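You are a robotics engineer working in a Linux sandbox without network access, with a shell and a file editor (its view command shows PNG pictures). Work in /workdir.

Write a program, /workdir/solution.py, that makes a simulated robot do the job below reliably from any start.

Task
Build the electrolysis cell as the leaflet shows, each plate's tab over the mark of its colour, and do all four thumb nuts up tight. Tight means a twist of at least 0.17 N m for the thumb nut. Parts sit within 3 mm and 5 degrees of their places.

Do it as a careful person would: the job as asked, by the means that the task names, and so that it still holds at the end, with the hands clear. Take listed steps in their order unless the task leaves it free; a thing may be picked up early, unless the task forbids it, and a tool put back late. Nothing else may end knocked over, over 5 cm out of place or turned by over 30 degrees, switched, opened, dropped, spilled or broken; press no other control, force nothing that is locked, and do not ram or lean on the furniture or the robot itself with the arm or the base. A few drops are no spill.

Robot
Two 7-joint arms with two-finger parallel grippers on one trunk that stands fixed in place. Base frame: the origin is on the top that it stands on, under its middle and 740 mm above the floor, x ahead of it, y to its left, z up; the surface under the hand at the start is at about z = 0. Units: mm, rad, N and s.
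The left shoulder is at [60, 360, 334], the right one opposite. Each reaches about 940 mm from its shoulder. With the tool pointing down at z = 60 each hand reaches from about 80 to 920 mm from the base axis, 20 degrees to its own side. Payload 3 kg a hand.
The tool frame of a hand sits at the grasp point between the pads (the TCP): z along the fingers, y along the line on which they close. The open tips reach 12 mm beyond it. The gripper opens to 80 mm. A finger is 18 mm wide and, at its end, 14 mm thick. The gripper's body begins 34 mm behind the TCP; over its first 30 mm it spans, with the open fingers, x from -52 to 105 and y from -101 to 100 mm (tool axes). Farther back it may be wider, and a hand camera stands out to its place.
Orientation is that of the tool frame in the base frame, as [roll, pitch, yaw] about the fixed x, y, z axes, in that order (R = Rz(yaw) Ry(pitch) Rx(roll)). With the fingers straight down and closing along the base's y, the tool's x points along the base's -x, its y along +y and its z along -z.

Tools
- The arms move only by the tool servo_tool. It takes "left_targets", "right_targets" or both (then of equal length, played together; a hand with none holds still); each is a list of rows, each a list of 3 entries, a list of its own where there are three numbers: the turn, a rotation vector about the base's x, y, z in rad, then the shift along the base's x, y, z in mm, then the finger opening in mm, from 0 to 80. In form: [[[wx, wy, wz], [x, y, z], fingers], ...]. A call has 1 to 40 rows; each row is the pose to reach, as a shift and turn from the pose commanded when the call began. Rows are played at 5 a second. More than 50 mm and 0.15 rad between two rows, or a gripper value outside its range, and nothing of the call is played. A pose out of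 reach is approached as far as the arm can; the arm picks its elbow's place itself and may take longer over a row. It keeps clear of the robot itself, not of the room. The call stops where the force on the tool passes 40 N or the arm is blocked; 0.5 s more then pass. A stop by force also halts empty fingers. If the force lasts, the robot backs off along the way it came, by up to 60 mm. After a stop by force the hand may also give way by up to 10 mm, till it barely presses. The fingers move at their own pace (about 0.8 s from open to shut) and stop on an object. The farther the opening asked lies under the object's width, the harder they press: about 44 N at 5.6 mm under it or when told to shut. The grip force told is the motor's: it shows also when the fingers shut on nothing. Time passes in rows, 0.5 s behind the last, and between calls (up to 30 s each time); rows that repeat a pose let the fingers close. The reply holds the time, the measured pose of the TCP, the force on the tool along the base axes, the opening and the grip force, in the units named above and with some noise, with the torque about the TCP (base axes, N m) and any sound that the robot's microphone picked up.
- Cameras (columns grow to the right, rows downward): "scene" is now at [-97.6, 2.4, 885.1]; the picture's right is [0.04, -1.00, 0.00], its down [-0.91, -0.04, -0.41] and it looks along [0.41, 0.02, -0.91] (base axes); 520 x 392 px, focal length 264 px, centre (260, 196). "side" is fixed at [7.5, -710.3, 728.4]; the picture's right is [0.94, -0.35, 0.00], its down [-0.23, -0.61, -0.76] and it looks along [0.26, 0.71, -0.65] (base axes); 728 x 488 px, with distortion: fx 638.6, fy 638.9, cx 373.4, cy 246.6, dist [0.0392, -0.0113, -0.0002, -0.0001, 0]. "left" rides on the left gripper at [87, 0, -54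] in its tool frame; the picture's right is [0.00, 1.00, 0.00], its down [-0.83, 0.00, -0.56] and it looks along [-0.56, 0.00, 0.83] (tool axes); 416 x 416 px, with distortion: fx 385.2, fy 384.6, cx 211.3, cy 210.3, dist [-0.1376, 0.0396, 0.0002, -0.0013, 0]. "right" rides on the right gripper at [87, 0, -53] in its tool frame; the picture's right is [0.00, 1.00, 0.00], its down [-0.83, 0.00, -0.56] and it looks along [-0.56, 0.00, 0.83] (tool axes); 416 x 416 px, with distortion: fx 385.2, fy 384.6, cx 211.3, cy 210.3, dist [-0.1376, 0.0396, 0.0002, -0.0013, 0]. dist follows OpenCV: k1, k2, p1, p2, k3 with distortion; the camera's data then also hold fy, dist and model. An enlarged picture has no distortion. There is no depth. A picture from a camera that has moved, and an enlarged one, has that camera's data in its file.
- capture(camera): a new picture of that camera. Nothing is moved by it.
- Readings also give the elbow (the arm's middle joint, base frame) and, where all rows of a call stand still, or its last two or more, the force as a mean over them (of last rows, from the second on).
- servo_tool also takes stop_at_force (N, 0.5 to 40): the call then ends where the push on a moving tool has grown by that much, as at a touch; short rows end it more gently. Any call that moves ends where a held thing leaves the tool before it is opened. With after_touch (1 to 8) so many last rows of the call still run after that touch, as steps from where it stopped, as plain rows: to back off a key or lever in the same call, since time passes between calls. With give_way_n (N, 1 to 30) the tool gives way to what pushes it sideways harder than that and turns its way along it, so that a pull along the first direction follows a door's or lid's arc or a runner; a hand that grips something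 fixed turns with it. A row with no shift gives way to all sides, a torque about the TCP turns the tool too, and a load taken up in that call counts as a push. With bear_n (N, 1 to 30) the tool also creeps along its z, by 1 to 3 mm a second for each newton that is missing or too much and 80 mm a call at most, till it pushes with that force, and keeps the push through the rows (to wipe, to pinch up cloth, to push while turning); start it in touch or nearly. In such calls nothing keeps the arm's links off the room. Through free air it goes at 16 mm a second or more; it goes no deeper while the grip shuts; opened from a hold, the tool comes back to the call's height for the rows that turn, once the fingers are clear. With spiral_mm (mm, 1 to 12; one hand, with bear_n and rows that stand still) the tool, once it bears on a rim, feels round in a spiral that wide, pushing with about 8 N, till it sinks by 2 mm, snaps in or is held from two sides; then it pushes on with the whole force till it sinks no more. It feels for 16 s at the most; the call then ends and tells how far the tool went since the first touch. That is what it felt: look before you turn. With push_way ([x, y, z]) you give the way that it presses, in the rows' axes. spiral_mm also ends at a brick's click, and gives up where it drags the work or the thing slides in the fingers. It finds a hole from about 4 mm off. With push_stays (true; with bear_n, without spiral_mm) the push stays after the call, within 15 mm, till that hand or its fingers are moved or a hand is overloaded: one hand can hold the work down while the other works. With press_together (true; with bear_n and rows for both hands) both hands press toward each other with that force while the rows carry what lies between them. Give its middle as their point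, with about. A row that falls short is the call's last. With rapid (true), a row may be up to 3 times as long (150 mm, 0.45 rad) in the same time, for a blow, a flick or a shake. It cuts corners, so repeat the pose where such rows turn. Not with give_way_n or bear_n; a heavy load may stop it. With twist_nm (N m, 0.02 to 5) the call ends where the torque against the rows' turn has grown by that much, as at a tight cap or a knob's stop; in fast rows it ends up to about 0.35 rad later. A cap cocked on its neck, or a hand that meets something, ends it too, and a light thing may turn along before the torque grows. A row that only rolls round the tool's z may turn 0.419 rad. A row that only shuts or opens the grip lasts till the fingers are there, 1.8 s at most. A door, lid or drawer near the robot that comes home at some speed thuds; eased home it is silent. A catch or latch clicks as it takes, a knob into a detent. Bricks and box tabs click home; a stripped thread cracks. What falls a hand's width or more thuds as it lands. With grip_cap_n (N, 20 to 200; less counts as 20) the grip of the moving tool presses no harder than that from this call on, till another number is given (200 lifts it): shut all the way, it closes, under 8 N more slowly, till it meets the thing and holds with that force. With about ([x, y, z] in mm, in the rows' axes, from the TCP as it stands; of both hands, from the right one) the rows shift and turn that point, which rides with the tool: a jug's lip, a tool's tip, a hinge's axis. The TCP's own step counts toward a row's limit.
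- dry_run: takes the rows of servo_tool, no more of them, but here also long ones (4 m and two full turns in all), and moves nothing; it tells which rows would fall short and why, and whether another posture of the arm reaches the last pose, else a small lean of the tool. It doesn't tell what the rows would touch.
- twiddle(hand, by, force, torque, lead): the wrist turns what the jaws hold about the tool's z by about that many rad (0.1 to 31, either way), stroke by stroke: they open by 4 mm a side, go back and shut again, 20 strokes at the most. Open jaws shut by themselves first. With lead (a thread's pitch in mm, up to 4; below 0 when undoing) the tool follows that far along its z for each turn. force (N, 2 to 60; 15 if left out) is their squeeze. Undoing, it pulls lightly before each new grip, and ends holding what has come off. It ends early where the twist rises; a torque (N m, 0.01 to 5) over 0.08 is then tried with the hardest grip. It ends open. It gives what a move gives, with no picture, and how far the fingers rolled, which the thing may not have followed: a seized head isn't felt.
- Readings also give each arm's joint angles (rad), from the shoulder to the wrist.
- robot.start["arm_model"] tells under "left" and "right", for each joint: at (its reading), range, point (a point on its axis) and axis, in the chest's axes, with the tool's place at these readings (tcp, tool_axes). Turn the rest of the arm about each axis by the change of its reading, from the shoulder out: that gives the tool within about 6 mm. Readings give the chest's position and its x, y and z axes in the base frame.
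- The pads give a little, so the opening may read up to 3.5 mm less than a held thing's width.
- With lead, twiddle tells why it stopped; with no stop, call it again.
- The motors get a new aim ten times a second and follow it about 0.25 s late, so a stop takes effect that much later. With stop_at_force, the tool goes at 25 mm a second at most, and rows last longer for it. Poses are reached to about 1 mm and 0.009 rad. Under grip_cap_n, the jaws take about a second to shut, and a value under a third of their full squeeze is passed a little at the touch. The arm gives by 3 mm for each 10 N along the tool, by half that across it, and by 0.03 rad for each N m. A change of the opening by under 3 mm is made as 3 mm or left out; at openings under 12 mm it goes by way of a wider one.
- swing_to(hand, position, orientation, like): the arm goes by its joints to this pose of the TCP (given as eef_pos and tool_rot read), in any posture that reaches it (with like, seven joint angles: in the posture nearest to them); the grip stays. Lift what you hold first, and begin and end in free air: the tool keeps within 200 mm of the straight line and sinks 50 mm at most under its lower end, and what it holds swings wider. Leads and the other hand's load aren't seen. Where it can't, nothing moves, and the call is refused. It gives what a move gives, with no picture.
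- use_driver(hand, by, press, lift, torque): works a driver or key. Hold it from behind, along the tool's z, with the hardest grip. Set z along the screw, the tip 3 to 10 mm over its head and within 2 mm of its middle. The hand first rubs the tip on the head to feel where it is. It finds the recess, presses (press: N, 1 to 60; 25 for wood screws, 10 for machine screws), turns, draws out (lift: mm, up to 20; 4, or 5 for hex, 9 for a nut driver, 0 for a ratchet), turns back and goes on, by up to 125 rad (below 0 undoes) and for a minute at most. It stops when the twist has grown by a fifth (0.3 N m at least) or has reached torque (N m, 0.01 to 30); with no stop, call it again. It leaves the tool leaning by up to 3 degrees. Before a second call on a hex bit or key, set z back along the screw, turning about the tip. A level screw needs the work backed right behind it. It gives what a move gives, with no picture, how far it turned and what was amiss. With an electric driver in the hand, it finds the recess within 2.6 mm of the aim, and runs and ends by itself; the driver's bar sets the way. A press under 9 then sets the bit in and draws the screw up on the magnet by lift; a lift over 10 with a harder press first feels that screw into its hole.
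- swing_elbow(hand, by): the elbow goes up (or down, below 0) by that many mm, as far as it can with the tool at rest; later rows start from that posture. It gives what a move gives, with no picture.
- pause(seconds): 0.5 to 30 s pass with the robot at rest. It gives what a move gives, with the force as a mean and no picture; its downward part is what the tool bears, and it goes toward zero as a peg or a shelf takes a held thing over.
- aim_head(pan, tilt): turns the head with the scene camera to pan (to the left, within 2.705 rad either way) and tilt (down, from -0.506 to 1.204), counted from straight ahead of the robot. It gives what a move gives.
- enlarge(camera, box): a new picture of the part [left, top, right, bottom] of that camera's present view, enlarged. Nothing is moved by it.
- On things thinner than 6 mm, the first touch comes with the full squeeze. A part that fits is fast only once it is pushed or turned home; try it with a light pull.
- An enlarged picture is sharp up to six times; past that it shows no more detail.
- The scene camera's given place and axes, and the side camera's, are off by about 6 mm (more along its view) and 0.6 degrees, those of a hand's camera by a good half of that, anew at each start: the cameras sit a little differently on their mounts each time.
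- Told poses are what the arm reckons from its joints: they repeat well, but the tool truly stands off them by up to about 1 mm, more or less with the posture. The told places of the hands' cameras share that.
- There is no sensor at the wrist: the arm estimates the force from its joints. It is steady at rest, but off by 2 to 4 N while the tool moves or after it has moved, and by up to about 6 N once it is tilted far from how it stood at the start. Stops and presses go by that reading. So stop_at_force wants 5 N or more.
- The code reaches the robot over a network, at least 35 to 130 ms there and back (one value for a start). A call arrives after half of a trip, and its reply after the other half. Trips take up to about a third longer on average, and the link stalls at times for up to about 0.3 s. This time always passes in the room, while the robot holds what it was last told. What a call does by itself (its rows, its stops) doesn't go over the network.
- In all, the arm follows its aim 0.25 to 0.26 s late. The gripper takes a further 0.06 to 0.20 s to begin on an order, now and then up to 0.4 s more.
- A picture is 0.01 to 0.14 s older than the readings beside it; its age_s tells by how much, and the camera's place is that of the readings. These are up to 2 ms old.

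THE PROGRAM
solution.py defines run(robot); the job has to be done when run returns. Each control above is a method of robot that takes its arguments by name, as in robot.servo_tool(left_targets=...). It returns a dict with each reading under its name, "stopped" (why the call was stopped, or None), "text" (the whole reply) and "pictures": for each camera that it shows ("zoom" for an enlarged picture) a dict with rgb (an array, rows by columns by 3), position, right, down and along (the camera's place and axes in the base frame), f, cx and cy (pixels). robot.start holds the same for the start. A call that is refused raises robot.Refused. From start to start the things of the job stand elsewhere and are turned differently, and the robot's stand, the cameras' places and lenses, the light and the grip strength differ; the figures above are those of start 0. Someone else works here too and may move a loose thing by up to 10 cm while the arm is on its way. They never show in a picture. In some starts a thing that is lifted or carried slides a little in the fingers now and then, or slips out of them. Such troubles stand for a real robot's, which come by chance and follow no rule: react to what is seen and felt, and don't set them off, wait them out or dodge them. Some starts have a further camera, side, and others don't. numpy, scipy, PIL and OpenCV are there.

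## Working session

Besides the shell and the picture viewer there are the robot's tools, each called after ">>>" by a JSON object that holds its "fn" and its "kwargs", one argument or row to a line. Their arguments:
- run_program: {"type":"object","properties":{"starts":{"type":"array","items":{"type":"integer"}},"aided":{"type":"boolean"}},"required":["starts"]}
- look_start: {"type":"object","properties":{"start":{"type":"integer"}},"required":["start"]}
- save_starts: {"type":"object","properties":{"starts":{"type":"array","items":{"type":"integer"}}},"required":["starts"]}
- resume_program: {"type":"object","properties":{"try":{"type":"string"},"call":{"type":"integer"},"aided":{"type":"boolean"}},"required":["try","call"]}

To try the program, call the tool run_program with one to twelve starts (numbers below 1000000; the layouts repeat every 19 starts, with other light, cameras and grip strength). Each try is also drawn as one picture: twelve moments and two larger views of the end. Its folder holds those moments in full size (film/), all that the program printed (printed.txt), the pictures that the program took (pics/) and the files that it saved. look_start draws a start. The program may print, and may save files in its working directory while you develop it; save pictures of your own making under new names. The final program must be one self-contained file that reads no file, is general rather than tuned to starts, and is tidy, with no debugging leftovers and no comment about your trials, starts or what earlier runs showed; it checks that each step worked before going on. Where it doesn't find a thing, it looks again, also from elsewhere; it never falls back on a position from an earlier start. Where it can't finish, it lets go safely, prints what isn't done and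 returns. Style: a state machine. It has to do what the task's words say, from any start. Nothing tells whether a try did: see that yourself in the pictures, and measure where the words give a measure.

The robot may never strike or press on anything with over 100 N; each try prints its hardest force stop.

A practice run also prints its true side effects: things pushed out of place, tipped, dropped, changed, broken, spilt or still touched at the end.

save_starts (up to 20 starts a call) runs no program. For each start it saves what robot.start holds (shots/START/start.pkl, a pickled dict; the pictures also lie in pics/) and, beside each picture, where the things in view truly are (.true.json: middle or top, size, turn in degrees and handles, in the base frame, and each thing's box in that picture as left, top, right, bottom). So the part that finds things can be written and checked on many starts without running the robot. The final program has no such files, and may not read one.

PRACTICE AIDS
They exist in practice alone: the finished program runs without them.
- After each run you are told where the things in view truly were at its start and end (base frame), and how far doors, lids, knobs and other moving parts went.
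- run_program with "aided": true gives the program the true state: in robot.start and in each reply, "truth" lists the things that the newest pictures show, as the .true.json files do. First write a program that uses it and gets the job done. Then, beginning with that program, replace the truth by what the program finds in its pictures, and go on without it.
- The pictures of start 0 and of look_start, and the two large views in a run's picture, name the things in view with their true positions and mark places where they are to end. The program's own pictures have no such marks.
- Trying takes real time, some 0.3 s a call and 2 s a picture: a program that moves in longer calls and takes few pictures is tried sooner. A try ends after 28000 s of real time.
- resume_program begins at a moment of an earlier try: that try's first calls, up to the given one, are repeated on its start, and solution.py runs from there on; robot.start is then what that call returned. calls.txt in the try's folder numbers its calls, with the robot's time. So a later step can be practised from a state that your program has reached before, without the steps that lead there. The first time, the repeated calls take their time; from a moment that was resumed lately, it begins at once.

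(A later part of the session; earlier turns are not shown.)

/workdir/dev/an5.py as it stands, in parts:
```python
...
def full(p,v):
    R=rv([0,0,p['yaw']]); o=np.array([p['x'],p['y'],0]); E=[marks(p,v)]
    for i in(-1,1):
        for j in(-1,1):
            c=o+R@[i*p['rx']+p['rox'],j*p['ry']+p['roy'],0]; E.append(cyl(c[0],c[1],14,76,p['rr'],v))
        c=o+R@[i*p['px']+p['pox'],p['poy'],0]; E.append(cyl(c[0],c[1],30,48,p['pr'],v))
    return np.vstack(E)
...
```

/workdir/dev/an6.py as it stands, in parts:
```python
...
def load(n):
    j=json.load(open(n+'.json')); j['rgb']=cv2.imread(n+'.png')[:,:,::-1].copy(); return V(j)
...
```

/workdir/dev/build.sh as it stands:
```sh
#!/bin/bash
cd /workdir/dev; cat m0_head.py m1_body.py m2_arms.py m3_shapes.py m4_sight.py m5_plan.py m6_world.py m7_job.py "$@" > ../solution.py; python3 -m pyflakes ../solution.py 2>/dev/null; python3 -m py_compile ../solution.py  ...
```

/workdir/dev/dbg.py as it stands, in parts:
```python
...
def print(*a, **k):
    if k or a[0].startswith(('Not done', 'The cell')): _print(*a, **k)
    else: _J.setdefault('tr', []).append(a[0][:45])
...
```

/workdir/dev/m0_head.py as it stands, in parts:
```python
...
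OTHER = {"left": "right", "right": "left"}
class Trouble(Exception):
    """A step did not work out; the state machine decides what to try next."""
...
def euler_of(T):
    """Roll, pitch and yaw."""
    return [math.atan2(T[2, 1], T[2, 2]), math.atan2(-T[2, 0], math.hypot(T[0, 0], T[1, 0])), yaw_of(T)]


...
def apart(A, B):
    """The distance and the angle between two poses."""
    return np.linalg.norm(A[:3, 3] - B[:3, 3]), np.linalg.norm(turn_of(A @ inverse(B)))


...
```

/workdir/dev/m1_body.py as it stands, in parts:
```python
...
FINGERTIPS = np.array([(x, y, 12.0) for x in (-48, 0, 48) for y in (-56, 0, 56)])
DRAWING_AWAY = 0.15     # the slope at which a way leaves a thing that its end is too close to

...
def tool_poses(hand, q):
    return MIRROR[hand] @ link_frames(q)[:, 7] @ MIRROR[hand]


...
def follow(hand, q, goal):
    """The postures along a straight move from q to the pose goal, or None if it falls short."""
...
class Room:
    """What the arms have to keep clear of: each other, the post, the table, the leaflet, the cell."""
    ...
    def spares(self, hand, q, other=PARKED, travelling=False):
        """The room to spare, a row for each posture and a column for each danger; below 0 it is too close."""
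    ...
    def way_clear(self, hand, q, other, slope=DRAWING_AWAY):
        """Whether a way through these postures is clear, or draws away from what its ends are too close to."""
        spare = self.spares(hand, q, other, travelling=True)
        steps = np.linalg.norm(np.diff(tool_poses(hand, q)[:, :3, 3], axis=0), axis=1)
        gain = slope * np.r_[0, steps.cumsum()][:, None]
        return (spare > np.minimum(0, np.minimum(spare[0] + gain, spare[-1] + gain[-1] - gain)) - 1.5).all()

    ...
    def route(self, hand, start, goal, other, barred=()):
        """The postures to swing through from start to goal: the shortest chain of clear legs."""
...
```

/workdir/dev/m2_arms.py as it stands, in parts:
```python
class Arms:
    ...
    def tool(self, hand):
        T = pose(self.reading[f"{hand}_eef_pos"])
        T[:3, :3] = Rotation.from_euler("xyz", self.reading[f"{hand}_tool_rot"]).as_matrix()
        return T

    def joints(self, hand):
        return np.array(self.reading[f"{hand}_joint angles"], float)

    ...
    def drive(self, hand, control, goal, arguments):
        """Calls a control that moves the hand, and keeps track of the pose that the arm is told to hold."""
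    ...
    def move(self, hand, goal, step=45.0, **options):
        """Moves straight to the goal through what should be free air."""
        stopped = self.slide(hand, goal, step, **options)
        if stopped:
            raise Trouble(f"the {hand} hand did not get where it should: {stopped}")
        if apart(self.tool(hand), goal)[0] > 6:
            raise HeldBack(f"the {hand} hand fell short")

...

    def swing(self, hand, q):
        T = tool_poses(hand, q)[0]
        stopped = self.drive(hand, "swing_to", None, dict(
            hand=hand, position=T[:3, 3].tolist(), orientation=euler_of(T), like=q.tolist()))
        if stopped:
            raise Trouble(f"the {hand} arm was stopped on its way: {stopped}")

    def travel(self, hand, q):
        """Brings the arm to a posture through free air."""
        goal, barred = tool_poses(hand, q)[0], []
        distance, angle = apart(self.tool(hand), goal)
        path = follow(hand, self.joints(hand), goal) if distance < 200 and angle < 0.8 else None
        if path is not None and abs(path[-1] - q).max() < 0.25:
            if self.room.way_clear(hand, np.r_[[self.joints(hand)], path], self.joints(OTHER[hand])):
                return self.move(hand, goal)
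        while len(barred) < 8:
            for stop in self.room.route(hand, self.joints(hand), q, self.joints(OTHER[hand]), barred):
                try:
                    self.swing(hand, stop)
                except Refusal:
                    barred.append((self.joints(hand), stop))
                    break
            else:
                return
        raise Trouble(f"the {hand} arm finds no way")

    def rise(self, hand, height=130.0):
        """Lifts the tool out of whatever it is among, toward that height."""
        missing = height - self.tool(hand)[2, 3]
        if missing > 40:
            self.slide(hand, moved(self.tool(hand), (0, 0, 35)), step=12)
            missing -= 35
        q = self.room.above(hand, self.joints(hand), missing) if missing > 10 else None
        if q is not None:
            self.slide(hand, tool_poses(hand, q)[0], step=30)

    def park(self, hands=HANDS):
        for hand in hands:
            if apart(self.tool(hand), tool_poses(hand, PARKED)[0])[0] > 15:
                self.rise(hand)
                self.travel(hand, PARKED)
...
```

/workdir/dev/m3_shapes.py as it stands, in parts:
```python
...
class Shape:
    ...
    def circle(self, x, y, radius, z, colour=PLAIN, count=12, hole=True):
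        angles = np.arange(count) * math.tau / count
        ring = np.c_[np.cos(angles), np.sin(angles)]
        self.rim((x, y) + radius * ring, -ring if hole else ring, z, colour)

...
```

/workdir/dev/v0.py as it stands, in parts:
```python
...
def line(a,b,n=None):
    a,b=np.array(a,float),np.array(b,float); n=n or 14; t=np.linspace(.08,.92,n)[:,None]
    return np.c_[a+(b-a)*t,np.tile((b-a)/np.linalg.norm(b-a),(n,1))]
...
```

View /workdir/v/a.png

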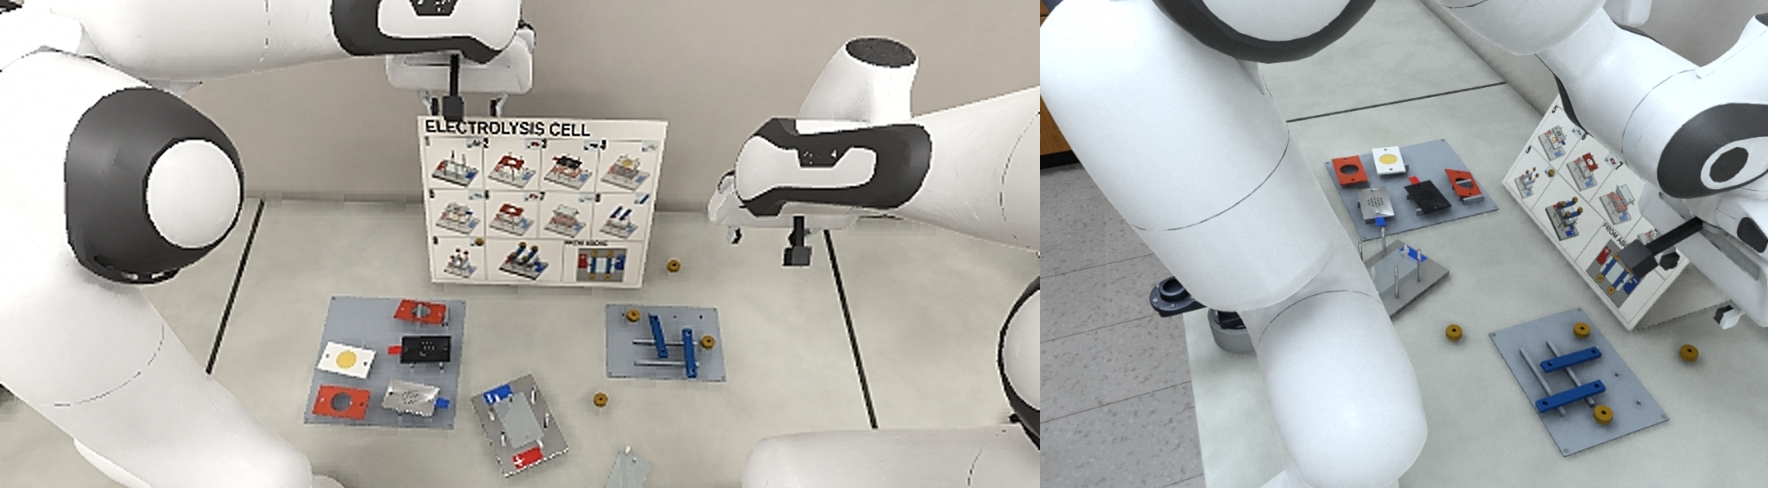

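```bash
cd /workdir/dev; ls /workdir/runs/035_start81/pics | head -8; python3 - <<'EOF'
import cv2,glob
f=sorted(glob.glob('/workdir/runs/035_start81/pics/*scene.png')); print(f[:4])
a=cv2.imread(f[min(1,len(f)-1)]); a=cv2.resize(a,None,fx=2,fy=2,interpolation=cv2.INTER_CUBIC)
b=cv2.imread(sorted(glob.glob('/workdir/runs/039_start81/film/*.png'))[8]); b=cv2.resize(b,(int(b.shape[1]*a.shape[0]/b.shape[0]),a.shape[0]))
cv2.imwrite('/workdir/v/a.png',cv2.hconcat([a,b])[:500])
EOF
```

```text
000_left.json
000_left.png
000_right.json
000_right.png
000_scene.json
000_scene.png
000_side.json
000_side.png
['/workdir/runs/035_start81/pics/000_scene.png', '/workdir/runs/035_start81/pics/007_scene.png']
```

View /workdir/v/a.png

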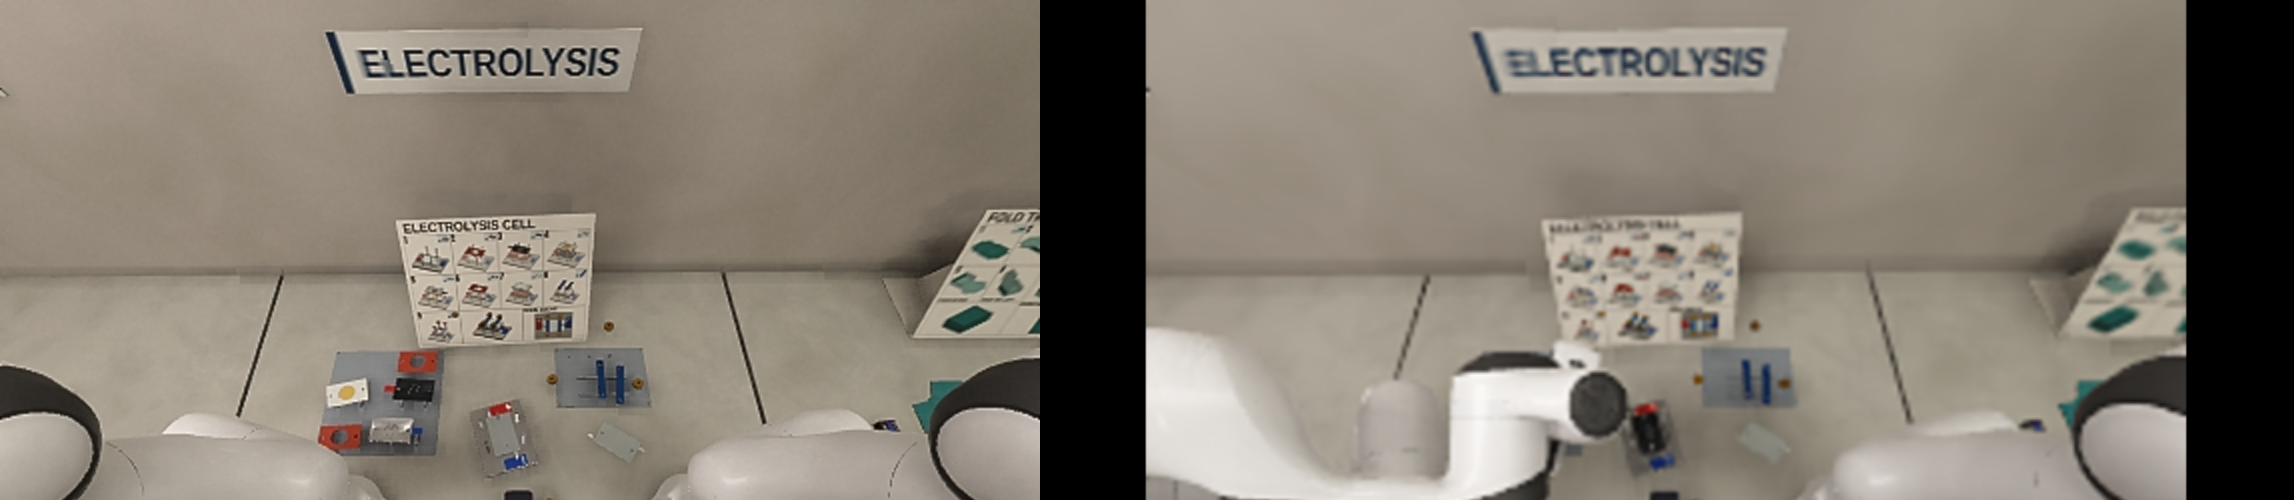

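```bash
cd /workdir/dev; python3 - <<'EOF'
import json,numpy as np,cv2
def at(f,u,v,z=0):
    j=json.load(open(f)); p=np.array(j['position']); d=np.array(j['along'])+np.array(j['right'])*(u-j['cx'])/j['f']+np.array(j['down'])*(v-j['cy'])/j['f']
    return (p+d*(z-p[2])/d[2]).round(), p, d
f='/workdir/runs/035_start81/pics/007_scene.json'
print(json.load(open(f)))
for uv in ((141,136),(362,136),(210,173),(294,170)): print(uv,at(f,*uv)[0])
w=at(f,141,136)[0][0]
for uv in ((163,16),(321,14),(173,47),(315,46)):
    _,p,d=at(f,*uv); print((p+d*(w-p[0])/d[0]).round())
f='/workdir/shots/0/pics/000_scene.json'
for uv in ((131,99),(413,110),(216,141)): print(uv,at(f,*uv)[0])
EOF
```

```text
{'position': [-96.3, 0.0, 886.1], 'right': [0.0006, -1.0, 0.0], 'down': [-0.9037, -0.0006, -0.4281], 'along': [0.4281, 0.0003, -0.9037], 'f': 206.3, 'cx': 260.0, 'cy': 196.0, 'age_s': 0.106}
(141, 136) [689. 657.   0.]
(362, 136) [ 690. -562.    0.]
(210, 173) [451. 251.   0.]
(294, 170) [ 469. -171.    0.]
[689. 304. 544.]
[ 689. -189.  549.]
[689. 307. 454.]
[ 689. -192.  457.]
(131, 99) [753. 607.   0.]
(413, 110) [ 740. -625.    0.]
(216, 141) [543. 207.   0.]
```

```bash
cd /workdir/dev; cat > t46.py <<'EOF'
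from lib import *
from scipy.optimize import least_squares
data=pickle.load(open('/workdir/runs/038_start81/data.pkl','rb'))
room=Room(); hand='left'
rows=[]
for a,g,ok,e,dt,why in data:
    if not ok: continue
    q=np.linspace(a,e,60); T=tool_poses(hand,q); t=T[:,:3,3]; chord=np.linspace(t[0],t[-1],200)
    dev=np.linalg.norm(t[:,None]-chord,axis=2).min(1).max()
    sink=min(t[0,2],t[-1,2])-t[:,2].min()
    L=np.linalg.norm(np.diff(t,axis=0),axis=1)
    rows.append((dt,abs(e-a).max(),L.sum(),L.max()*59,dev,sink,room.spares(hand,q)[:,:3].min(),*abs(e-a)))
R=np.array(rows)
for name,f,x0 in (('maxq',lambda x:x[0]+x[1]*R[:,1],[1,1]),('maxq|tool',lambda x:x[0]+np.maximum(x[1]*R[:,1],x[2]*R[:,2]/1000),[1,1,4]),('maxq|toolmax',lambda x:x[0]+np.maximum(x[1]*R[:,1],x[2]*R[:,3]/1000),[1,1,4])):
    s=least_squares(lambda x:f(x)-R[:,0],x0,loss='cauchy',f_scale=0.2); r=R[:,0]-f(s.x); print(name,s.x,np.percentile(r,[0,10,50,90,95,100]))
    if name=='maxq': res=r
np.set_printoptions(precision=1)
o=np.argsort(-res)[:22]; print(np.c_[res[o],R[o,:7]])
print('big dev/sink'); k=(R[:,4]>160)|(R[:,5]>30); print(np.c_[res[k],R[k,:7]])
EOF
python3 t46.py
```

```text
maxq [1.05 1.31] [-0.27 -0.17  0.04  0.74  0.92  1.53]
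maxq|tool [0.98 1.33 3.37] [-1.01 -0.17  0.02  0.72  0.89  1.57]
maxq|toolmax [1.02 1.32 2.32] [-0.57 -0.17  0.03  0.72  0.89  1.54]
[[   1.5    4.3    1.3  312.1  356.3   77.9    7.    74.2]
 [   1.3    9.     5.  1275.4 1421.5  373.2    0.    88.4]
 [   1.3    4.7    1.8  401.4  517.3   60.    41.6   61.5]
 [   1.2    6.5    3.2  513.2  775.6   56.6   49.2   49. ]
 [   1.2    5.3    2.4  479.6  715.7   95.4   88.    99.1]
 [   1.2    6.3    3.1  543.4  830.8  252.8    0.    58.7]
 [   1.1    9.1    5.3  715.   781.2  112.1    6.8   58.1]
 [   1.     3.1    0.8  556.9  657.4   87.7    0.    36.2]
 [   1.     4.8    2.1  472.9  698.7   54.    13.9   51.2]
 [   1.     3.7    1.3  618.3  820.5  114.4    0.    23.1]
 [   0.9    6.1    3.1  375.8  907.1  134.3    9.5   45. ]
 [   0.9    6.3    3.3  391.7  883.3  172.3    0.    85.4]
 [   0.9    7.8    4.5  438.4  674.2   78.1   43.    53.8]
 [   0.9    3.     0.8  581.   586.4   89.6    0.   138.5]
 [   0.9    5.3    2.6  698.7  959.4  172.1   40.    59.3]
 [   0.9    6.4    3.4  549.4  651.4  131.4    0.    75.1]
 [   0.9    6.6    3.6  574.2  921.7  137.6    0.    70.6]
 [   0.9    5.3    2.6  627.2  885.2   89.7    0.    83.5]
 [   0.8    6.4    3.5  526.4  826.3  113.4    0.    45.4]
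 [   0.8    6.4    3.5  567.3  731.1  133.1    0.    45.2]
 [   0.8    2.9    0.8  581.9  732.4   91.4    0.    72. ]
 [   0.8    5.5    2.8  499.6 1043.8  193.1    0.    45.9]]
big dev/sink
[[   0.5    3.3    1.4  323.   457.   103.8   82.6    3.7]
 [   0.7    4.9    2.4  559.9  985.2  183.6    0.    65.5]
 [   0.7    5.8    3.1 1370.  1500.1  389.4    0.    30.2]
 [  -0.     4.3    2.5  736.6  999.6  166.4   27.5   23.7]
 [   0.8    5.5    2.8  499.6 1043.8  193.1    0.    45.9]
 [   0.6    7.7    4.6  897.7 1119.4  199.2    0.    64.3]
 [   0.7    5.9    3.2  570.2  732.7  175.3    0.     5.2]
 [   0.6    5.     2.6  783.9 1032.4  263.3    0.   101.7]
 [  -0.1    5.3    3.3  559.9 1058.1  240.2    0.    43.7]
 [  -0.     7.2    4.7  781.7  990.5  202.4    0.    69.4]
 [   1.2    6.3    3.1  543.4  830.8  252.8    0.    58.7]
 [   0.9    6.3    3.3  391.7  883.3  172.3    0.    85.4]
 [   0.2    5.9    3.5  646.2  792.   113.7   34.5   43.5]
 [   1.2    5.3    2.4  479.6  715.7   95.4   88.    99.1]
 [   1.3    4.7    1.8  401.4  517.3   60.    41.6   61.5]
 [   0.6    4.8    2.4  486.7  709.1  180.3    0.    30.9]
 [   1.3    9.     5.  1275.4 1421.5  373.2    0.    88.4]
 [   0.7    5.8    3.1  712.8 1050.9  170.     0.    57.1]
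 [   0.6    5.3    2.8  743.1  936.   206.5    0.    55.3]
 [   0.2    3.2    1.5  425.1  599.5  132.2   49.4   57.9]
 [   0.9    5.3    2.6  698.7  959.4  172.1   40.    59.3]
 [   1.2    6.5    3.2  513.2  775.6   56.6   49.2   49. ]
 [   0.3    3.7    1.8  708.2  731.1  168.     0.    58.7]
 [   0.7    5.5    2.9  924.7 1044.6  304.     0.    80.3]
 [   0.9    7.8    4.5  438.4  674.2   78.1   43.    53.8]
 [   0.4    4.2    2.1  574.6  704.3   71.4   40.4   37.8]
 [   0.7    5.5    2.9  727.6 1183.3  298.8    0.    75.4]
 [   0.7    4.4    2.   570.1 1048.1  206.7    0.    18.9]]
```

```bash
cd /workdir/dev; cat >> t46.py <<'EOF'
im=np.full((700,1500,3),255,np.uint8)
feats=[('maxq',R[:,1]),('toolpath',R[:,2]),('dev',R[:,4]),('q1',R[:,7]),('q7',R[:,13]),('max q1-6',R[:,7:13].max(1))]
for n,(name,x) in enumerate(feats):
    ox,oy=(n%3)*500+30,(n//3)*350+300
    cv2.putText(im,'%s max %.1f'%(name,x.max()),(ox,oy-270),0,0.6,(0,0,0),1); cv2.line(im,(ox,oy),(ox+450,oy),(200,200,200))
    for a,b in zip(x,res): cv2.circle(im,(int(ox+450*a/x.max()),int(oy-160*b)),2,(200,0,0),-1)
cv2.imwrite('/workdir/v/a.png',im)
EOF
python3 t46.py >/dev/null
```

```text
(no output)
```

View /workdir/v/a.png

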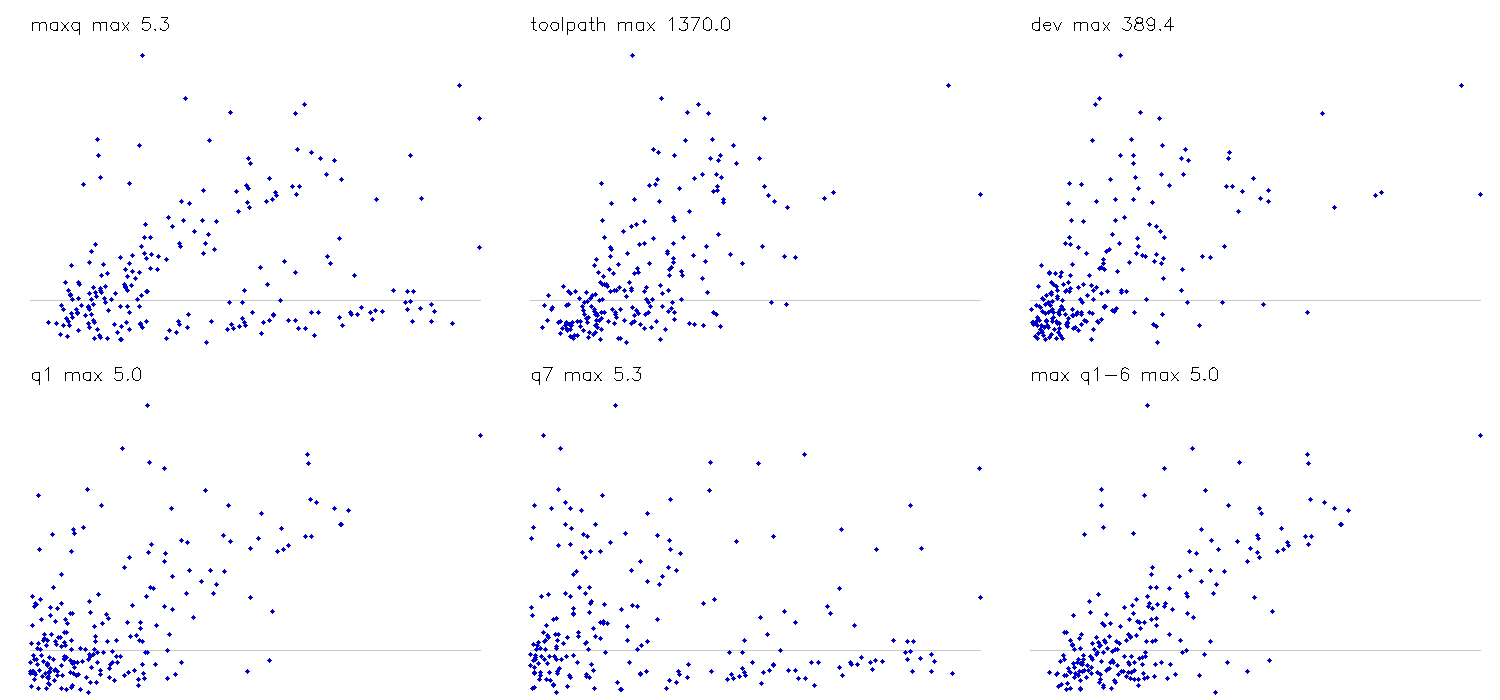

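```bash
cd /workdir/dev; python3 - <<'EOF'
s=open('m2_arms.py').read()
old=s[s.index('    def swing(self, hand, q):'):s.index('    def rise(self')]
new='''    def swing(self, hand, q):
        """Swings the arm to a posture; tells whether the robot found a way there."""
        T = tool_poses(hand, q)[0]
        try:
            stopped = self.drive(hand, "swing_to", None, dict(
                hand=hand, position=T[:3, 3].tolist(), orientation=euler_of(T), like=q.tolist()))
        except Refusal:
            return False
        if stopped:
            raise Trouble(f"the {hand} arm was stopped on its way: {stopped}")
        return True

    def swing_straight(self, hand, q):
        """The same in pieces, short enough that the robot keeps to the straight way of the joints and accepts it."""
        for _ in range(12):
            way = q - self.joints(hand)
            shares = np.array([1, 0.7, 0.5, 0.35, 0.2, 0.1]) / (1 + abs(way[:6]).max() // LONGEST_SWING)
            taken = next((share for share in shares if self.swing(hand, q - (1 - share) * way)), None)
            if taken in (1, None):
                return taken == 1
        return False

    def travel(self, hand, q):
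        """Brings the arm to a posture through free air."""
        goal, barred = tool_poses(hand, q)[0], []
        distance, angle = apart(self.tool(hand), goal)
        path = follow(hand, self.joints(hand), goal) if distance < 200 and angle < 0.8 else None
        if path is not None and abs(path[-1] - q).max() < 0.25:
            if self.room.way_clear(hand, np.r_[[self.joints(hand)], path], self.joints(OTHER[hand])):
                return self.move(hand, goal)
        while len(barred) < 5:
            for stop in self.room.route(hand, self.joints(hand), q, self.joints(OTHER[hand]), barred):
                if not self.swing_straight(hand, stop):
                    barred.append((self.joints(hand), stop))
                    break
            else:
                return
        raise Trouble(f"the {hand} arm finds no way")

'''
s=s.replace(old,new); open('m2_arms.py','w').write(s)
s=open('m1_body.py').read()
s=s.replace('''DRAWING_AWAY = 0.15 ''','''LONGEST_SWING = 1.5     # the most that a joint before the last one turns in one call
DRAWING_AWAY = 0.15 ''')
open('m1_body.py','w').write(s)
EOF
cd ..; sed -n 240,300p runs/035_start80/log.txt | cut -c1-190
```

```text
  #146 194.1 servo l  [300.1 121.6  48.7] y138 t1 w 64.0 g 0.0 F [-0.3, 1.2, -1.1] Mz 0.02  
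  #147 195.2 servo l  [299.9 121.4  73.9] y138 t1 w 64.0 g 0.0 F [1.6, 2.3, -1.9] Mz -0.25  
  #148 196.4 servo l  [299.4 122.2 140. ] y138 t1 w 64.0 g 0.0 F [1.3, -0.1, -1.0] Mz -0.3  
CHECK membrane frame 2
  look 27 l
    best_fit cell base (300.6 121.0 -0.0 y138 t0) 0.72  err[-0.4  0.  -0. ] tt0
    fit cell base (300.6 121.0 -0.0 y138 t0) 0.72  err[-0.4  0.  -0. ] tt0
    best_fit membrane frame (300.6 121.0 37.1 y138 t1) 0.85  err[ 0.6 -1.  -0.9] tt0
CHOOSE cathode plate 3
   plan right (262.8 315.4 33.4 y0 t180) c10.5 w0.0 o0  [-24.   1.  -0.] part (286.6 314.4 18.7 y-92 t27) held None cpu3
APPROACH cathode plate 3
  #151 203.5 swing l  [432.3 245.4 822.1] y112 t34 w 64.0 g 0.1 F [1.6, -0.4, -0.6] Mz -0.15  
  #152 206.6 swing r  [326.  250.8 203.1] y-0 t0 w 64.4 g 0.0 F [1.4, 0.7, 1.3] Mz 0.07  
  #153 207.7 swing r  [263.  314.5 143.4] y-0 t0 w 64.4 g 0.1 F [1.1, -1.2, 0.9] Mz 0.1  
  look 28 r
    locate cathode plate (286.4 313.9 18.4 y-92 t27) 0.83  err[ 0.  -0.1 -0.6] tt27
    best_fit sheet tray (360.4 370.2 0.2 y-0 t0) 0.69 
  #156 213.8 servo r  [261.9 314.4 143. ] y-0 t0 w 0.0 g 17.6 F [1.5, -0.9, 2.0] Mz 0.06  
  #157 216.9 servo r {'stop_at_force': 12.0} [262.2 315.2  78. ] y-0 t0 w 0.0 g 18.3 F [1.8, 0.2, -0.1] Mz -0.05  
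  look 29 r
    locate cathode plate (286.6 314.2 18.4 y-92 t26) 0.82  err[ 0.2  0.2 -0.6] tt27
    best_fit sheet tray (360.4 370.3 0.1 y-0 t0) 0.64 
   plan right (262.8 315.2 33.3 y0 t180) c8.6 w0.0 o0  [-24.   1.  -0.] part (286.6 314.2 18.5 y-92 t26) held None cpu5
DRAG cathode plate 3
  #160 221.4 servo r  [262.6 315.4  68.2] y-0 t0 w 0.0 g 17.5 F [2.0, 0.5, 1.4] Mz 0.06  
  #161 222.7 servo r {'stop_at_force': 8.0} [262.8 314.6  49.1] y-0 t0 w 0.0 g 17.7 F [1.4, -0.1, 1.6] Mz 0.08  
  #162 225.5 servo r {'stop_at_force': 5.0} [262.5 316.   33.6] y-0 t0 w 0.0 g 17.8 F [0.7, 0.5, 2.7] Mz 0.1 stopped in row 10 (right hand): the force on the tool changed by as mu 
  #163 227.8 servo r {'bear_n': 5.0, 'push_way': [0.0, 0.0, -1.0]} [239.  315.9  26.1] y0 t0 w 0.0 g 17.5 F [1.4, -1.5, 1.3] Mz 0.15  
  #164 229.2 servo r  [238.6 316.2  71.4] y0 t0 w 0.0 g 18.0 F [0.3, -0.3, -0.2] Mz -0.04  
  #165 230.3 servo r  [238.9 316.4 106.5] y0 t0 w 0.0 g 18.0 F [-0.2, -0.2, -1.3] Mz -0.03  
  #166 231.1 servo r  [238.9 315.8 130. ] y0 t0 w 0.0 g 17.8 F [2.3, 1.5, -0.3] Mz -0.05  
  look 30 r
    locate cathode plate (295.4 314.8 7.6 y-87 t24) 0.62  err[-1.6 -1.2 -7.4] tt20
    best_fit sheet tray (360.4 370.3 0.1 y-0 t0) 0.67 
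CHOOSE cathode plate 3
   plan right (302.8 307.6 34.5 y-87 t156) c4.4 w56.0 o61 floor  part (298.2 314.9 23.1 y-87 t24) held None cpu2
APPROACH cathode plate 3
  #169 236.5 swing r  [319.3 306.9 140.7] y-87 t24 w 0.0 g 18.2 F [1.0, 0.2, 1.1] Mz -0.06  
  look 31 r
    locate cathode plate (297.0 316.4 14.1 y-90 t21) 0.83  err[-0.   0.4 -0.9] tt20
    best_fit sheet tray (360.4 370.2 0.1 y-0 t0) 0.67 
  #172 240.9 servo r  [297.7 297.4 127.8] y-90 t1 w 0.0 g 17.3 F [1.1, 0.4, 1.3] Mz 0.1  
  look 32 r
    locate cathode plate (297.6 316.9 12.8 y-90 t20) 0.74  err[ 0.6  0.9 -2.2] tt20
    best_fit sheet tray (360.4 370.0 0.2 y-0 t0) 0.67 
  #175 245.2 servo r  [297.5 297.2 127.4] y-90 t1 w 63.2 g 0.0 F [1.2, -0.8, 1.0] Mz 0.03  
  #176 248.3 servo r {'stop_at_force': 12.0} [297.3 297.3  62.1] y-90 t1 w 63.2 g 0.1 F [0.0, 1.1, 2.5] Mz 0.28  
  look 33 r
    locate cathode plate (297.6 316.6 14.1 y-90 t20) 0.77  err[ 0.6  0.6 -0.9] tt20
    best_fit sheet tray (360.5 370.4 0.1 y-0 t0) 0.65 
   plan right (297.6 306.7 17.2 y-90 t179) c10.9 w53.6 o64 floor  part (297.6 314.7 15.9 y-90 t20) held None cpu6
GRIP cathode plate 3
  #179 252.0 servo r  [297.8 306.8  52.2] y-90 t1 w 63.2 g 0.0 F [-0.2, 1.0, 1.5] Mz 0.03  
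  #180 253.3 servo r {'stop_at_force': 8.0} [297.6 306.6  32.9] y-90 t1 w 63.2 g 0.0 F [0.8, 0.8, 1.1] Mz 0.1  
  #181 256.2 servo r {'stop_at_force': 5.0} [297.4 306.8  16.7] y-90 t1 w 63.2 g 0.2 F [0.8, 0.0, 3.2] Mz 0.11 stopped in row 10 (right hand): the force on the tool changed by as mu 
  #182 256.9 servo r  [297.4 307.1  18.1] y-90 t1 w 63.2 g 0.0 F [-0.4, -0.8, 1.1] Mz 0.06  
  #183 259.4 servo r {'grip_cap_n': 20} [298.5 307.8  22. ] y-90 t1 w 22.8 g 14.9 F [0.9, -1.0, 7.2] Mz 0.06  
TROUBLE grip the fingers do not hold the cathode plate
RECOVER cathode plate 3
  #184 261.0 servo r  [298.3 307.6  21.9] y-90 t1 w 61.6 g 0.6 F [-0.8, 0.7, -1.2] Mz 0.13  
  #185 262.1 servo r  [297.1 306.   52.2] y-90 t1 w 61.6 g 0.0 F [1.3, 0.1, 0.4] Mz 0.05  
```

```bash
cd /workdir; sed -n 300,485p runs/035_start80/log.txt | grep -v "best_fit sheet\|^  #.*servo . *\[" | cut -c1-170
```

```text
CHOOSE cathode plate 3
   plan right (297.6 306.7 17.2 y-90 t179) c10.9 w53.6 o64 floor  part None held None cpu0
SEARCH cathode plate 3
  look 34 r
    search cathode plate (299.8 316.3 12.0 y-90 t19) 0.80  err[-0.2  1.3 -3. ] tt19
    search cathode plate (352.7 256.7 29.9 y-180 t23) 0.33  err[ 52.7 -58.3  14.9] tt19
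CHOOSE cathode plate 3
   plan right (299.8 297.4 17.2 y90 t179) c13.4 w53.9 o64 floor  part (299.8 314.4 15.6 y-90 t19) held None cpu2
APPROACH cathode plate 3
  #190 272.3 swing r  [299.6 296.6 126.7] y90 t1 w 61.6 g 0.1 F [1.0, 0.8, 0.0] Mz 0.01  
  look 35 r
    locate cathode plate (299.7 314.6 12.8 y-90 t20) 0.81  err[-0.3 -0.4 -2.2] tt19
  #194 279.9 servo r {'stop_at_force': 12.0} [299.2 299.3  62.9] y89 t1 w 64.4 g 0.0 F [0.3, 0.1, 0.9] Mz 0.15  
  look 36 r
    locate cathode plate (299.5 314.7 13.6 y-90 t19) 0.74  err[-0.5 -0.3 -1.4] tt19
   plan right (299.5 298.6 16.9 y90 t180) c11.2 w54.0 o64 floor  part (299.5 315.6 14.9 y-90 t19) held None cpu4
GRIP cathode plate 3
  #198 285.1 servo r {'stop_at_force': 8.0} [299.4 299.2  32.8] y90 t0 w 64.4 g 0.0 F [2.3, 0.5, 1.8] Mz 0.14  
  #200 288.5 servo r {'stop_at_force': 5.0} [299.8 298.2  16.5] y90 t0 w 64.4 g 0.1 F [-0.6, -1.3, 1.8] Mz 0.06 stopped in row 10 (right hand): the force on the tool chan
  #202 291.2 servo r {'grip_cap_n': 20} [300.  301.4  29.1] y90 t1 w 31.6 g 9.5 F [-0.4, -1.4, 10.8] Mz -0.12 stopped in row 1 (right hand): the held thing left the tool;
TROUBLE grip the part slipped out of the fingers
RECOVER cathode plate 3
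CHOOSE cathode plate 3
   plan right (275.7 315.6 33.2 y0 t180) c10.7 w0.0 o0  [-24.    0.1  -0. ] part (299.5 315.6 14.9 y-90 t19) held None cpu3
APPROACH cathode plate 3
  #206 300.8 swing r  [275.1 314.7 143.1] y0 t0 w 39.6 g 0.2 F [0.5, -0.3, 0.2] Mz 0.01  
  look 37 r
    locate cathode plate (311.0 317.9 12.0 y-89 t15) 0.82  err[ 0.2 -0.1 -1. ] tt15
  #209 304.9 swing r  [337.5 251.5 202. ] y0 t0 w 39.6 g 0.0 F [1.9, 1.4, -0.2] Mz 0.11  
  #210 307.2 swing r  [ 431.2 -245.4  822.2] y-112 t34 w 39.6 g 0.1 F [0.6, 1.0, -0.2] Mz 0.19  
  #211 308.9 swing l  [454.4 394.1 799.1] y134 t27 w 64.0 g 0.0 F [0.9, -0.5, -1.4] Mz -0.14  
  #212 314.2 swing l  [473.6 211.1 256.6] y80 t26 w 64.0 g 0.0 F [0.9, -0.1, -0.7] Mz -0.24  
  #213 315.4 swing l  [313.  268.6 126.4] y91 t0 w 64.0 g 0.1 F [-0.4, -0.8, -0.4] Mz -0.06  
  look 38 l
    locate cathode plate (310.9 317.4 9.7 y-89 t15) 0.80  err[ 0.1 -0.6 -3.3] tt15
  #217 323.5 servo l {'stop_at_force': 12.0} [311.3 300.7  62.4] y91 t0 w 64.0 g 0.0 F [-0.3, -1.3, 0.5] Mz -0.03  
  look 39 l
    locate cathode plate (310.7 317.4 11.2 y-89 t15) 0.77  err[-0.1 -0.6 -1.8] tt15
   plan left (311.0 301.6 16.7 y91 t180) c12.1 w54.8 o65 floor  part (310.7 318.6 12.8 y-89 t15) held None cpu8
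GRIP cathode plate 3
  #221 329.3 servo l {'stop_at_force': 8.0} [311.4 301.4  33.1] y91 t0 w 64.0 g 0.0 F [-0.1, -0.4, 0.1] Mz 0.02  
  #222 332.1 servo l {'stop_at_force': 5.0} [311.  301.4  16.3] y91 t0 w 64.0 g 0.1 F [2.0, -2.0, 0.9] Mz 0.17 stopped in row 10 (left hand): the force on the tool change
  #224 334.1 servo l {'grip_cap_n': 20} [311.  301.4  17.2] y91 t0 w 54.0 g 18.1 F [1.7, -2.2, 0.4] Mz -0.02  
TROUBLE grip the part slipped out of the fingers
RECOVER cathode plate 3
CHOOSE cathode plate 3
   plan left (311.0 301.6 16.7 y91 t180) c12.1 w54.8 o65 floor  part None held None cpu0
SEARCH cathode plate 3
  #230 341.6 swing l  [348.3 -29.4 260.9] y58 t48 w 63.2 g 0.1 F [2.8, -0.6, -1.0] Mz -0.49  
  #231 346.0 swing l  [431.8 245.1 822.1] y112 t34 w 63.2 g 0.0 F [1.8, 0.1, -0.3] Mz -0.14  
  #232 349.3 swing r  [332.6 299.5 260.9] y0 t0 w 39.6 g 0.1 F [0.8, -0.1, 1.5] Mz 0.03  
  #233 351.0 swing r  [332.8 300.1 170.2] y0 t0 w 39.6 g 0.1 F [2.2, 0.7, 0.4] Mz 0.0  
  look 40 r
    search cathode plate (297.2 334.8 12.4 y-88 t21) 0.83  err[-1.4 -0.2 -2.6] tt20
    search cathode plate (298.4 218.6 11.1 y89 t9) 0.39  err[  -0.2 -116.4   -3.9] tt20
    search cathode plate (359.6 285.6 4.6 y-175 t7) 0.35  err[ 61.1 -49.4 -10.4] tt20
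CHOOSE cathode plate 3
TROUBLE choose there is no way to take the cathode plate as it seems to lie
RECOVER cathode plate 3
CHOOSE cathode plate 3
SEARCH cathode plate 3
  #236 357.4 swing r  [298.9 355.1 170.2] y90 t0 w 39.6 g 0.1 F [1.2, -1.5, -0.7] Mz -0.07  
  look 41 r
    search cathode plate (298.6 333.1 12.1 y-88 t20) 0.79  err[-0.  -1.9 -2.9] tt20
    search cathode plate (353.1 289.6 26.1 y-171 t27) 0.28  err[ 54.5 -45.4  11.1] tt20
    search cathode plate (347.9 308.0 9.7 y-159 t24) 0.25  err[ 49.3 -27.   -5.3] tt20
CHOOSE cathode plate 3
   plan right (298.0 351.7 17.0 y92 t180) c13.0 w53.8 o64 floor  part (298.6 334.7 15.2 y-88 t20) held None cpu2
APPROACH cathode plate 3
  look 42 r
    locate cathode plate (298.6 333.0 12.5 y-88 t19) 0.79  err[ 0.  -2.  -2.5] tt20
  #243 370.0 servo r {'stop_at_force': 12.0} [298.  351.7  62.7] y92 t0 w 63.6 g 0.1 F [0.8, -0.4, 1.4] Mz -0.02  
  look 43 r
    locate cathode plate (298.3 334.6 14.0 y-88 t19) 0.77  err[-0.3 -0.3 -1. ] tt20
   plan right (297.8 352.9 17.0 y92 t179) c11.4 w53.8 o64 floor  part (298.3 335.9 15.2 y-88 t19) held None cpu5
GRIP cathode plate 3
  #247 375.5 servo r {'stop_at_force': 8.0} [297.5 352.8  32.2] y92 t1 w 63.6 g 0.0 F [0.9, -1.3, 1.2] Mz 0.04  
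  #249 378.8 servo r {'stop_at_force': 5.0} [297.7 353.1  16.5] y92 t1 w 63.6 g 0.1 F [0.5, -0.5, 4.8] Mz 0.04  
  #250 379.7 servo r {'grip_cap_n': 20} [297.7 353.2  16.5] y92 t1 w 56.8 g 0.1 F [2.0, -0.6, 2.0] Mz 0.1 stopped in row 1 (right hand): the force on the tool passed its 
TROUBLE grip the fingers do not hold the cathode plate
RECOVER cathode plate 3
CHOOSE cathode plate 3
   plan right (297.8 352.9 17.0 y92 t179) c11.4 w53.8 o64 floor  part None held None cpu0
SEARCH cathode plate 3
  #255 388.9 swing r  [472.4 -78.1 347.5] y-100 t0 w 61.2 g 0.1 F [2.6, 1.9, 0.5] Mz 0.01  
  #256 391.7 swing r  [ 433.4 -243.9  821.5] y-111 t34 w 61.2 g 0.0 F [-0.9, -1.2, 0.4] Mz 0.31  
  #257 394.9 swing l  [324.7 334.1 168.9] y-180 t17 w 63.2 g 0.0 F [2.2, -0.2, -0.4] Mz -0.11  
  look 44 l
    search cathode plate (280.7 369.3 1.4 y91 t16) 0.24  err[-17.1  34.3 -30.6] tt90
    search cathode plate (284.7 324.1 17.2 y-69 t22) 0.24  err[-13.1 -10.9 -14.8] tt90
    search cathode plate (350.0 259.9 -1.9 y174 t14) 0.22  err[ 52.2 -75.1 -33.9] tt90
CHOOSE cathode plate 3
   plan left (324.9 334.2 169.4 y180 t163) c0.9 w0.0 o0   part None held None cpu0
SURVEY cathode plate 3
  #260 399.7 swing l  [431.5 244.8 822.4] y112 t34 w 63.2 g 0.0 F [0.5, 0.9, 0.0] Mz -0.2  
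    search cathode plate (398.5 -152.0 28.3 y12 t22) 0.47  err[ 100.7 -487.    -3.7] tt90
    search cathode plate (386.1 -172.1 25.6 y-13 t19) 0.42  err[  88.3 -507.1   -6.4] tt90
    search cathode plate (448.5 -161.6 -8.9 y162 t18) 0.40  err[ 150.7 -496.6  -40.9] tt90
CHOOSE cathode plate 3
TROUBLE choose there is no way to take the cathode plate as it seems to lie
RECOVER cathode plate 3
CHOOSE cathode plate 3
SEARCH cathode plate 3
  #269 408.1 swing l  [ 399.6 -131.9  170.2] y90 t0 w 63.2 g 0.0 F [1.9, 0.3, -0.6] Mz -0.06  
  look 45 l
    search cathode plate (405.0 -197.2 -8.7 y-8 t10) 0.35  err[ 107.2 -532.2  -40.7] tt90
    search cathode plate (415.2 -153.4 16.6 y9 t26) 0.33  err[ 117.4 -488.4  -15.4] tt90
    search cathode plate (429.2 -186.0 1.8 y177 t19) 0.31  err[ 131.4 -521.   -30.2] tt90
CHOOSE cathode plate 3
   plan left (399.9 -131.5 170.3 y90 t180) c0.5 w0.0 o0   part None held None cpu0
SURVEY cathode plate 3
  #272 412.5 swing l  [433.3 243.4 821. ] y112 t34 w 63.2 g 0.2 F [1.3, 1.2, 0.1] Mz -0.18  
    search cathode plate (458.1 -157.2 0.5 y167 t17) 0.51  err[ 160.4 -492.2  -31.5] tt90
    search cathode plate (434.8 -140.5 26.9 y177 t18) 0.49  err[ 137.  -475.5   -5.1] tt90
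    search cathode plate (458.0 -176.0 0.5 y-166 t20) 0.42  err[ 160.2 -511.   -31.5] tt90
CHOOSE cathode plate 3
   plan left (440.7 -149.3 29.5 y169 t164) c4.8 w56.0 o66 floor  part (447.8 -154.5 16.9 y167 t17) held None cpu3
APPROACH cathode plate 3
  #281 422.7 swing l  [ 443.1 -137.5  138.1] y169 t16 w 63.2 g 0.1 F [2.0, -0.4, -1.2] Mz -0.32  
  look 46 l
    locate cathode plate (453.5 -155.7 6.5 y168 t15) 0.31  err[ 155.7 -490.7  -25.5] tt90
    locate cathode plate (413.6 -150.7 26.4 y9 t31) 0.31  err[ 115.8 -485.7   -5.6] tt90
TROUBLE approach the cathode plate is not where it was
RECOVER cathode plate 3
CHOOSE cathode plate 3
   plan left (440.7 -149.3 29.5 y169 t164) c4.8 w56.0 o66 floor  part None held None cpu0
SEARCH cathode plate 3
  #284 430.7 swing l  [432.9 243.8 821.1] y112 t34 w 63.2 g 0.0 F [0.7, -0.3, -1.3] Mz -0.13  
  #285 434.1 swing r  [ 458.3 -172.8  169.9] y-60 t0 w 61.2 g 0.1 F [2.7, 0.6, 1.2] Mz 0.23  
  look 47 r
    search cathode plate (414.8 -146.0 14.2 y-1 t7) 0.48  err[ 117.  -481.   -17.8] tt90
    search cathode plate (455.5 -178.0 5.8 y180 t7) 0.40  err[ 157.7 -513.   -26.2] tt90
    search cathode plate (456.6 -133.0 24.5 y179 t21) 0.35  err[ 158.8 -468.    -7.5] tt90
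CHOOSE cathode plate 3
TROUBLE choose there is no way to take the cathode plate as it seems to lie
RECOVER cathode plate 3
CHOOSE cathode plate 3
SEARCH cathode plate 3
  #288 440.3 swing r  [ 437.5 -130.6  169.7] y-150 t17 w 61.2 g 0.2 F [-0.2, -2.0, 2.8] Mz -0.02  
  look 48 r
    search cathode plate (410.0 -150.4 10.9 y8 t32) 0.32  err[ 112.2 -485.4  -21.1] tt90
    search cathode plate (460.3 -152.2 5.1 y168 t21) 0.31  err[ 162.5 -487.2  -26.9] tt90
    search cathode plate (394.7 -173.3 2.7 y-10 t25) 0.26  err[  96.9 -508.3  -29.3] tt90
CHOOSE cathode plate 3
   plan right (437.1 -130.8 169.4 y-150 t163) c0.8 w0.0 o0   part None held None cpu0
SURVEY cathode plate 3
  #291 444.3 swing r  [ 432.5 -244.6  822.4] y-112 t34 w 61.2 g 0.1 F [-0.9, -1.4, 0.6] Mz 0.29  
    search cathode plate (360.7 -170.3 31.5 y-16 t18) 0.43  err[  62.9 -505.3   -0.5] tt90
    search cathode plate (461.9 -179.0 -8.4 y-167 t19) 0.40  err[ 164.1 -514.   -40.4] tt90
    search cathode plate (441.1 -167.4 6.9 y-158 t3) 0.36  err[ 143.3 -502.4  -25.1] tt90
GIVE_UP cathode plate 3
FINISH cathode plate 3
END 445.5 ['GRIP: the fingers do not hold the cathode pla', 'GRIP: the part slipped out of the fingers', 'GRIP: the part slipped out of the fingers', 'CHOOSE: there is no
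```

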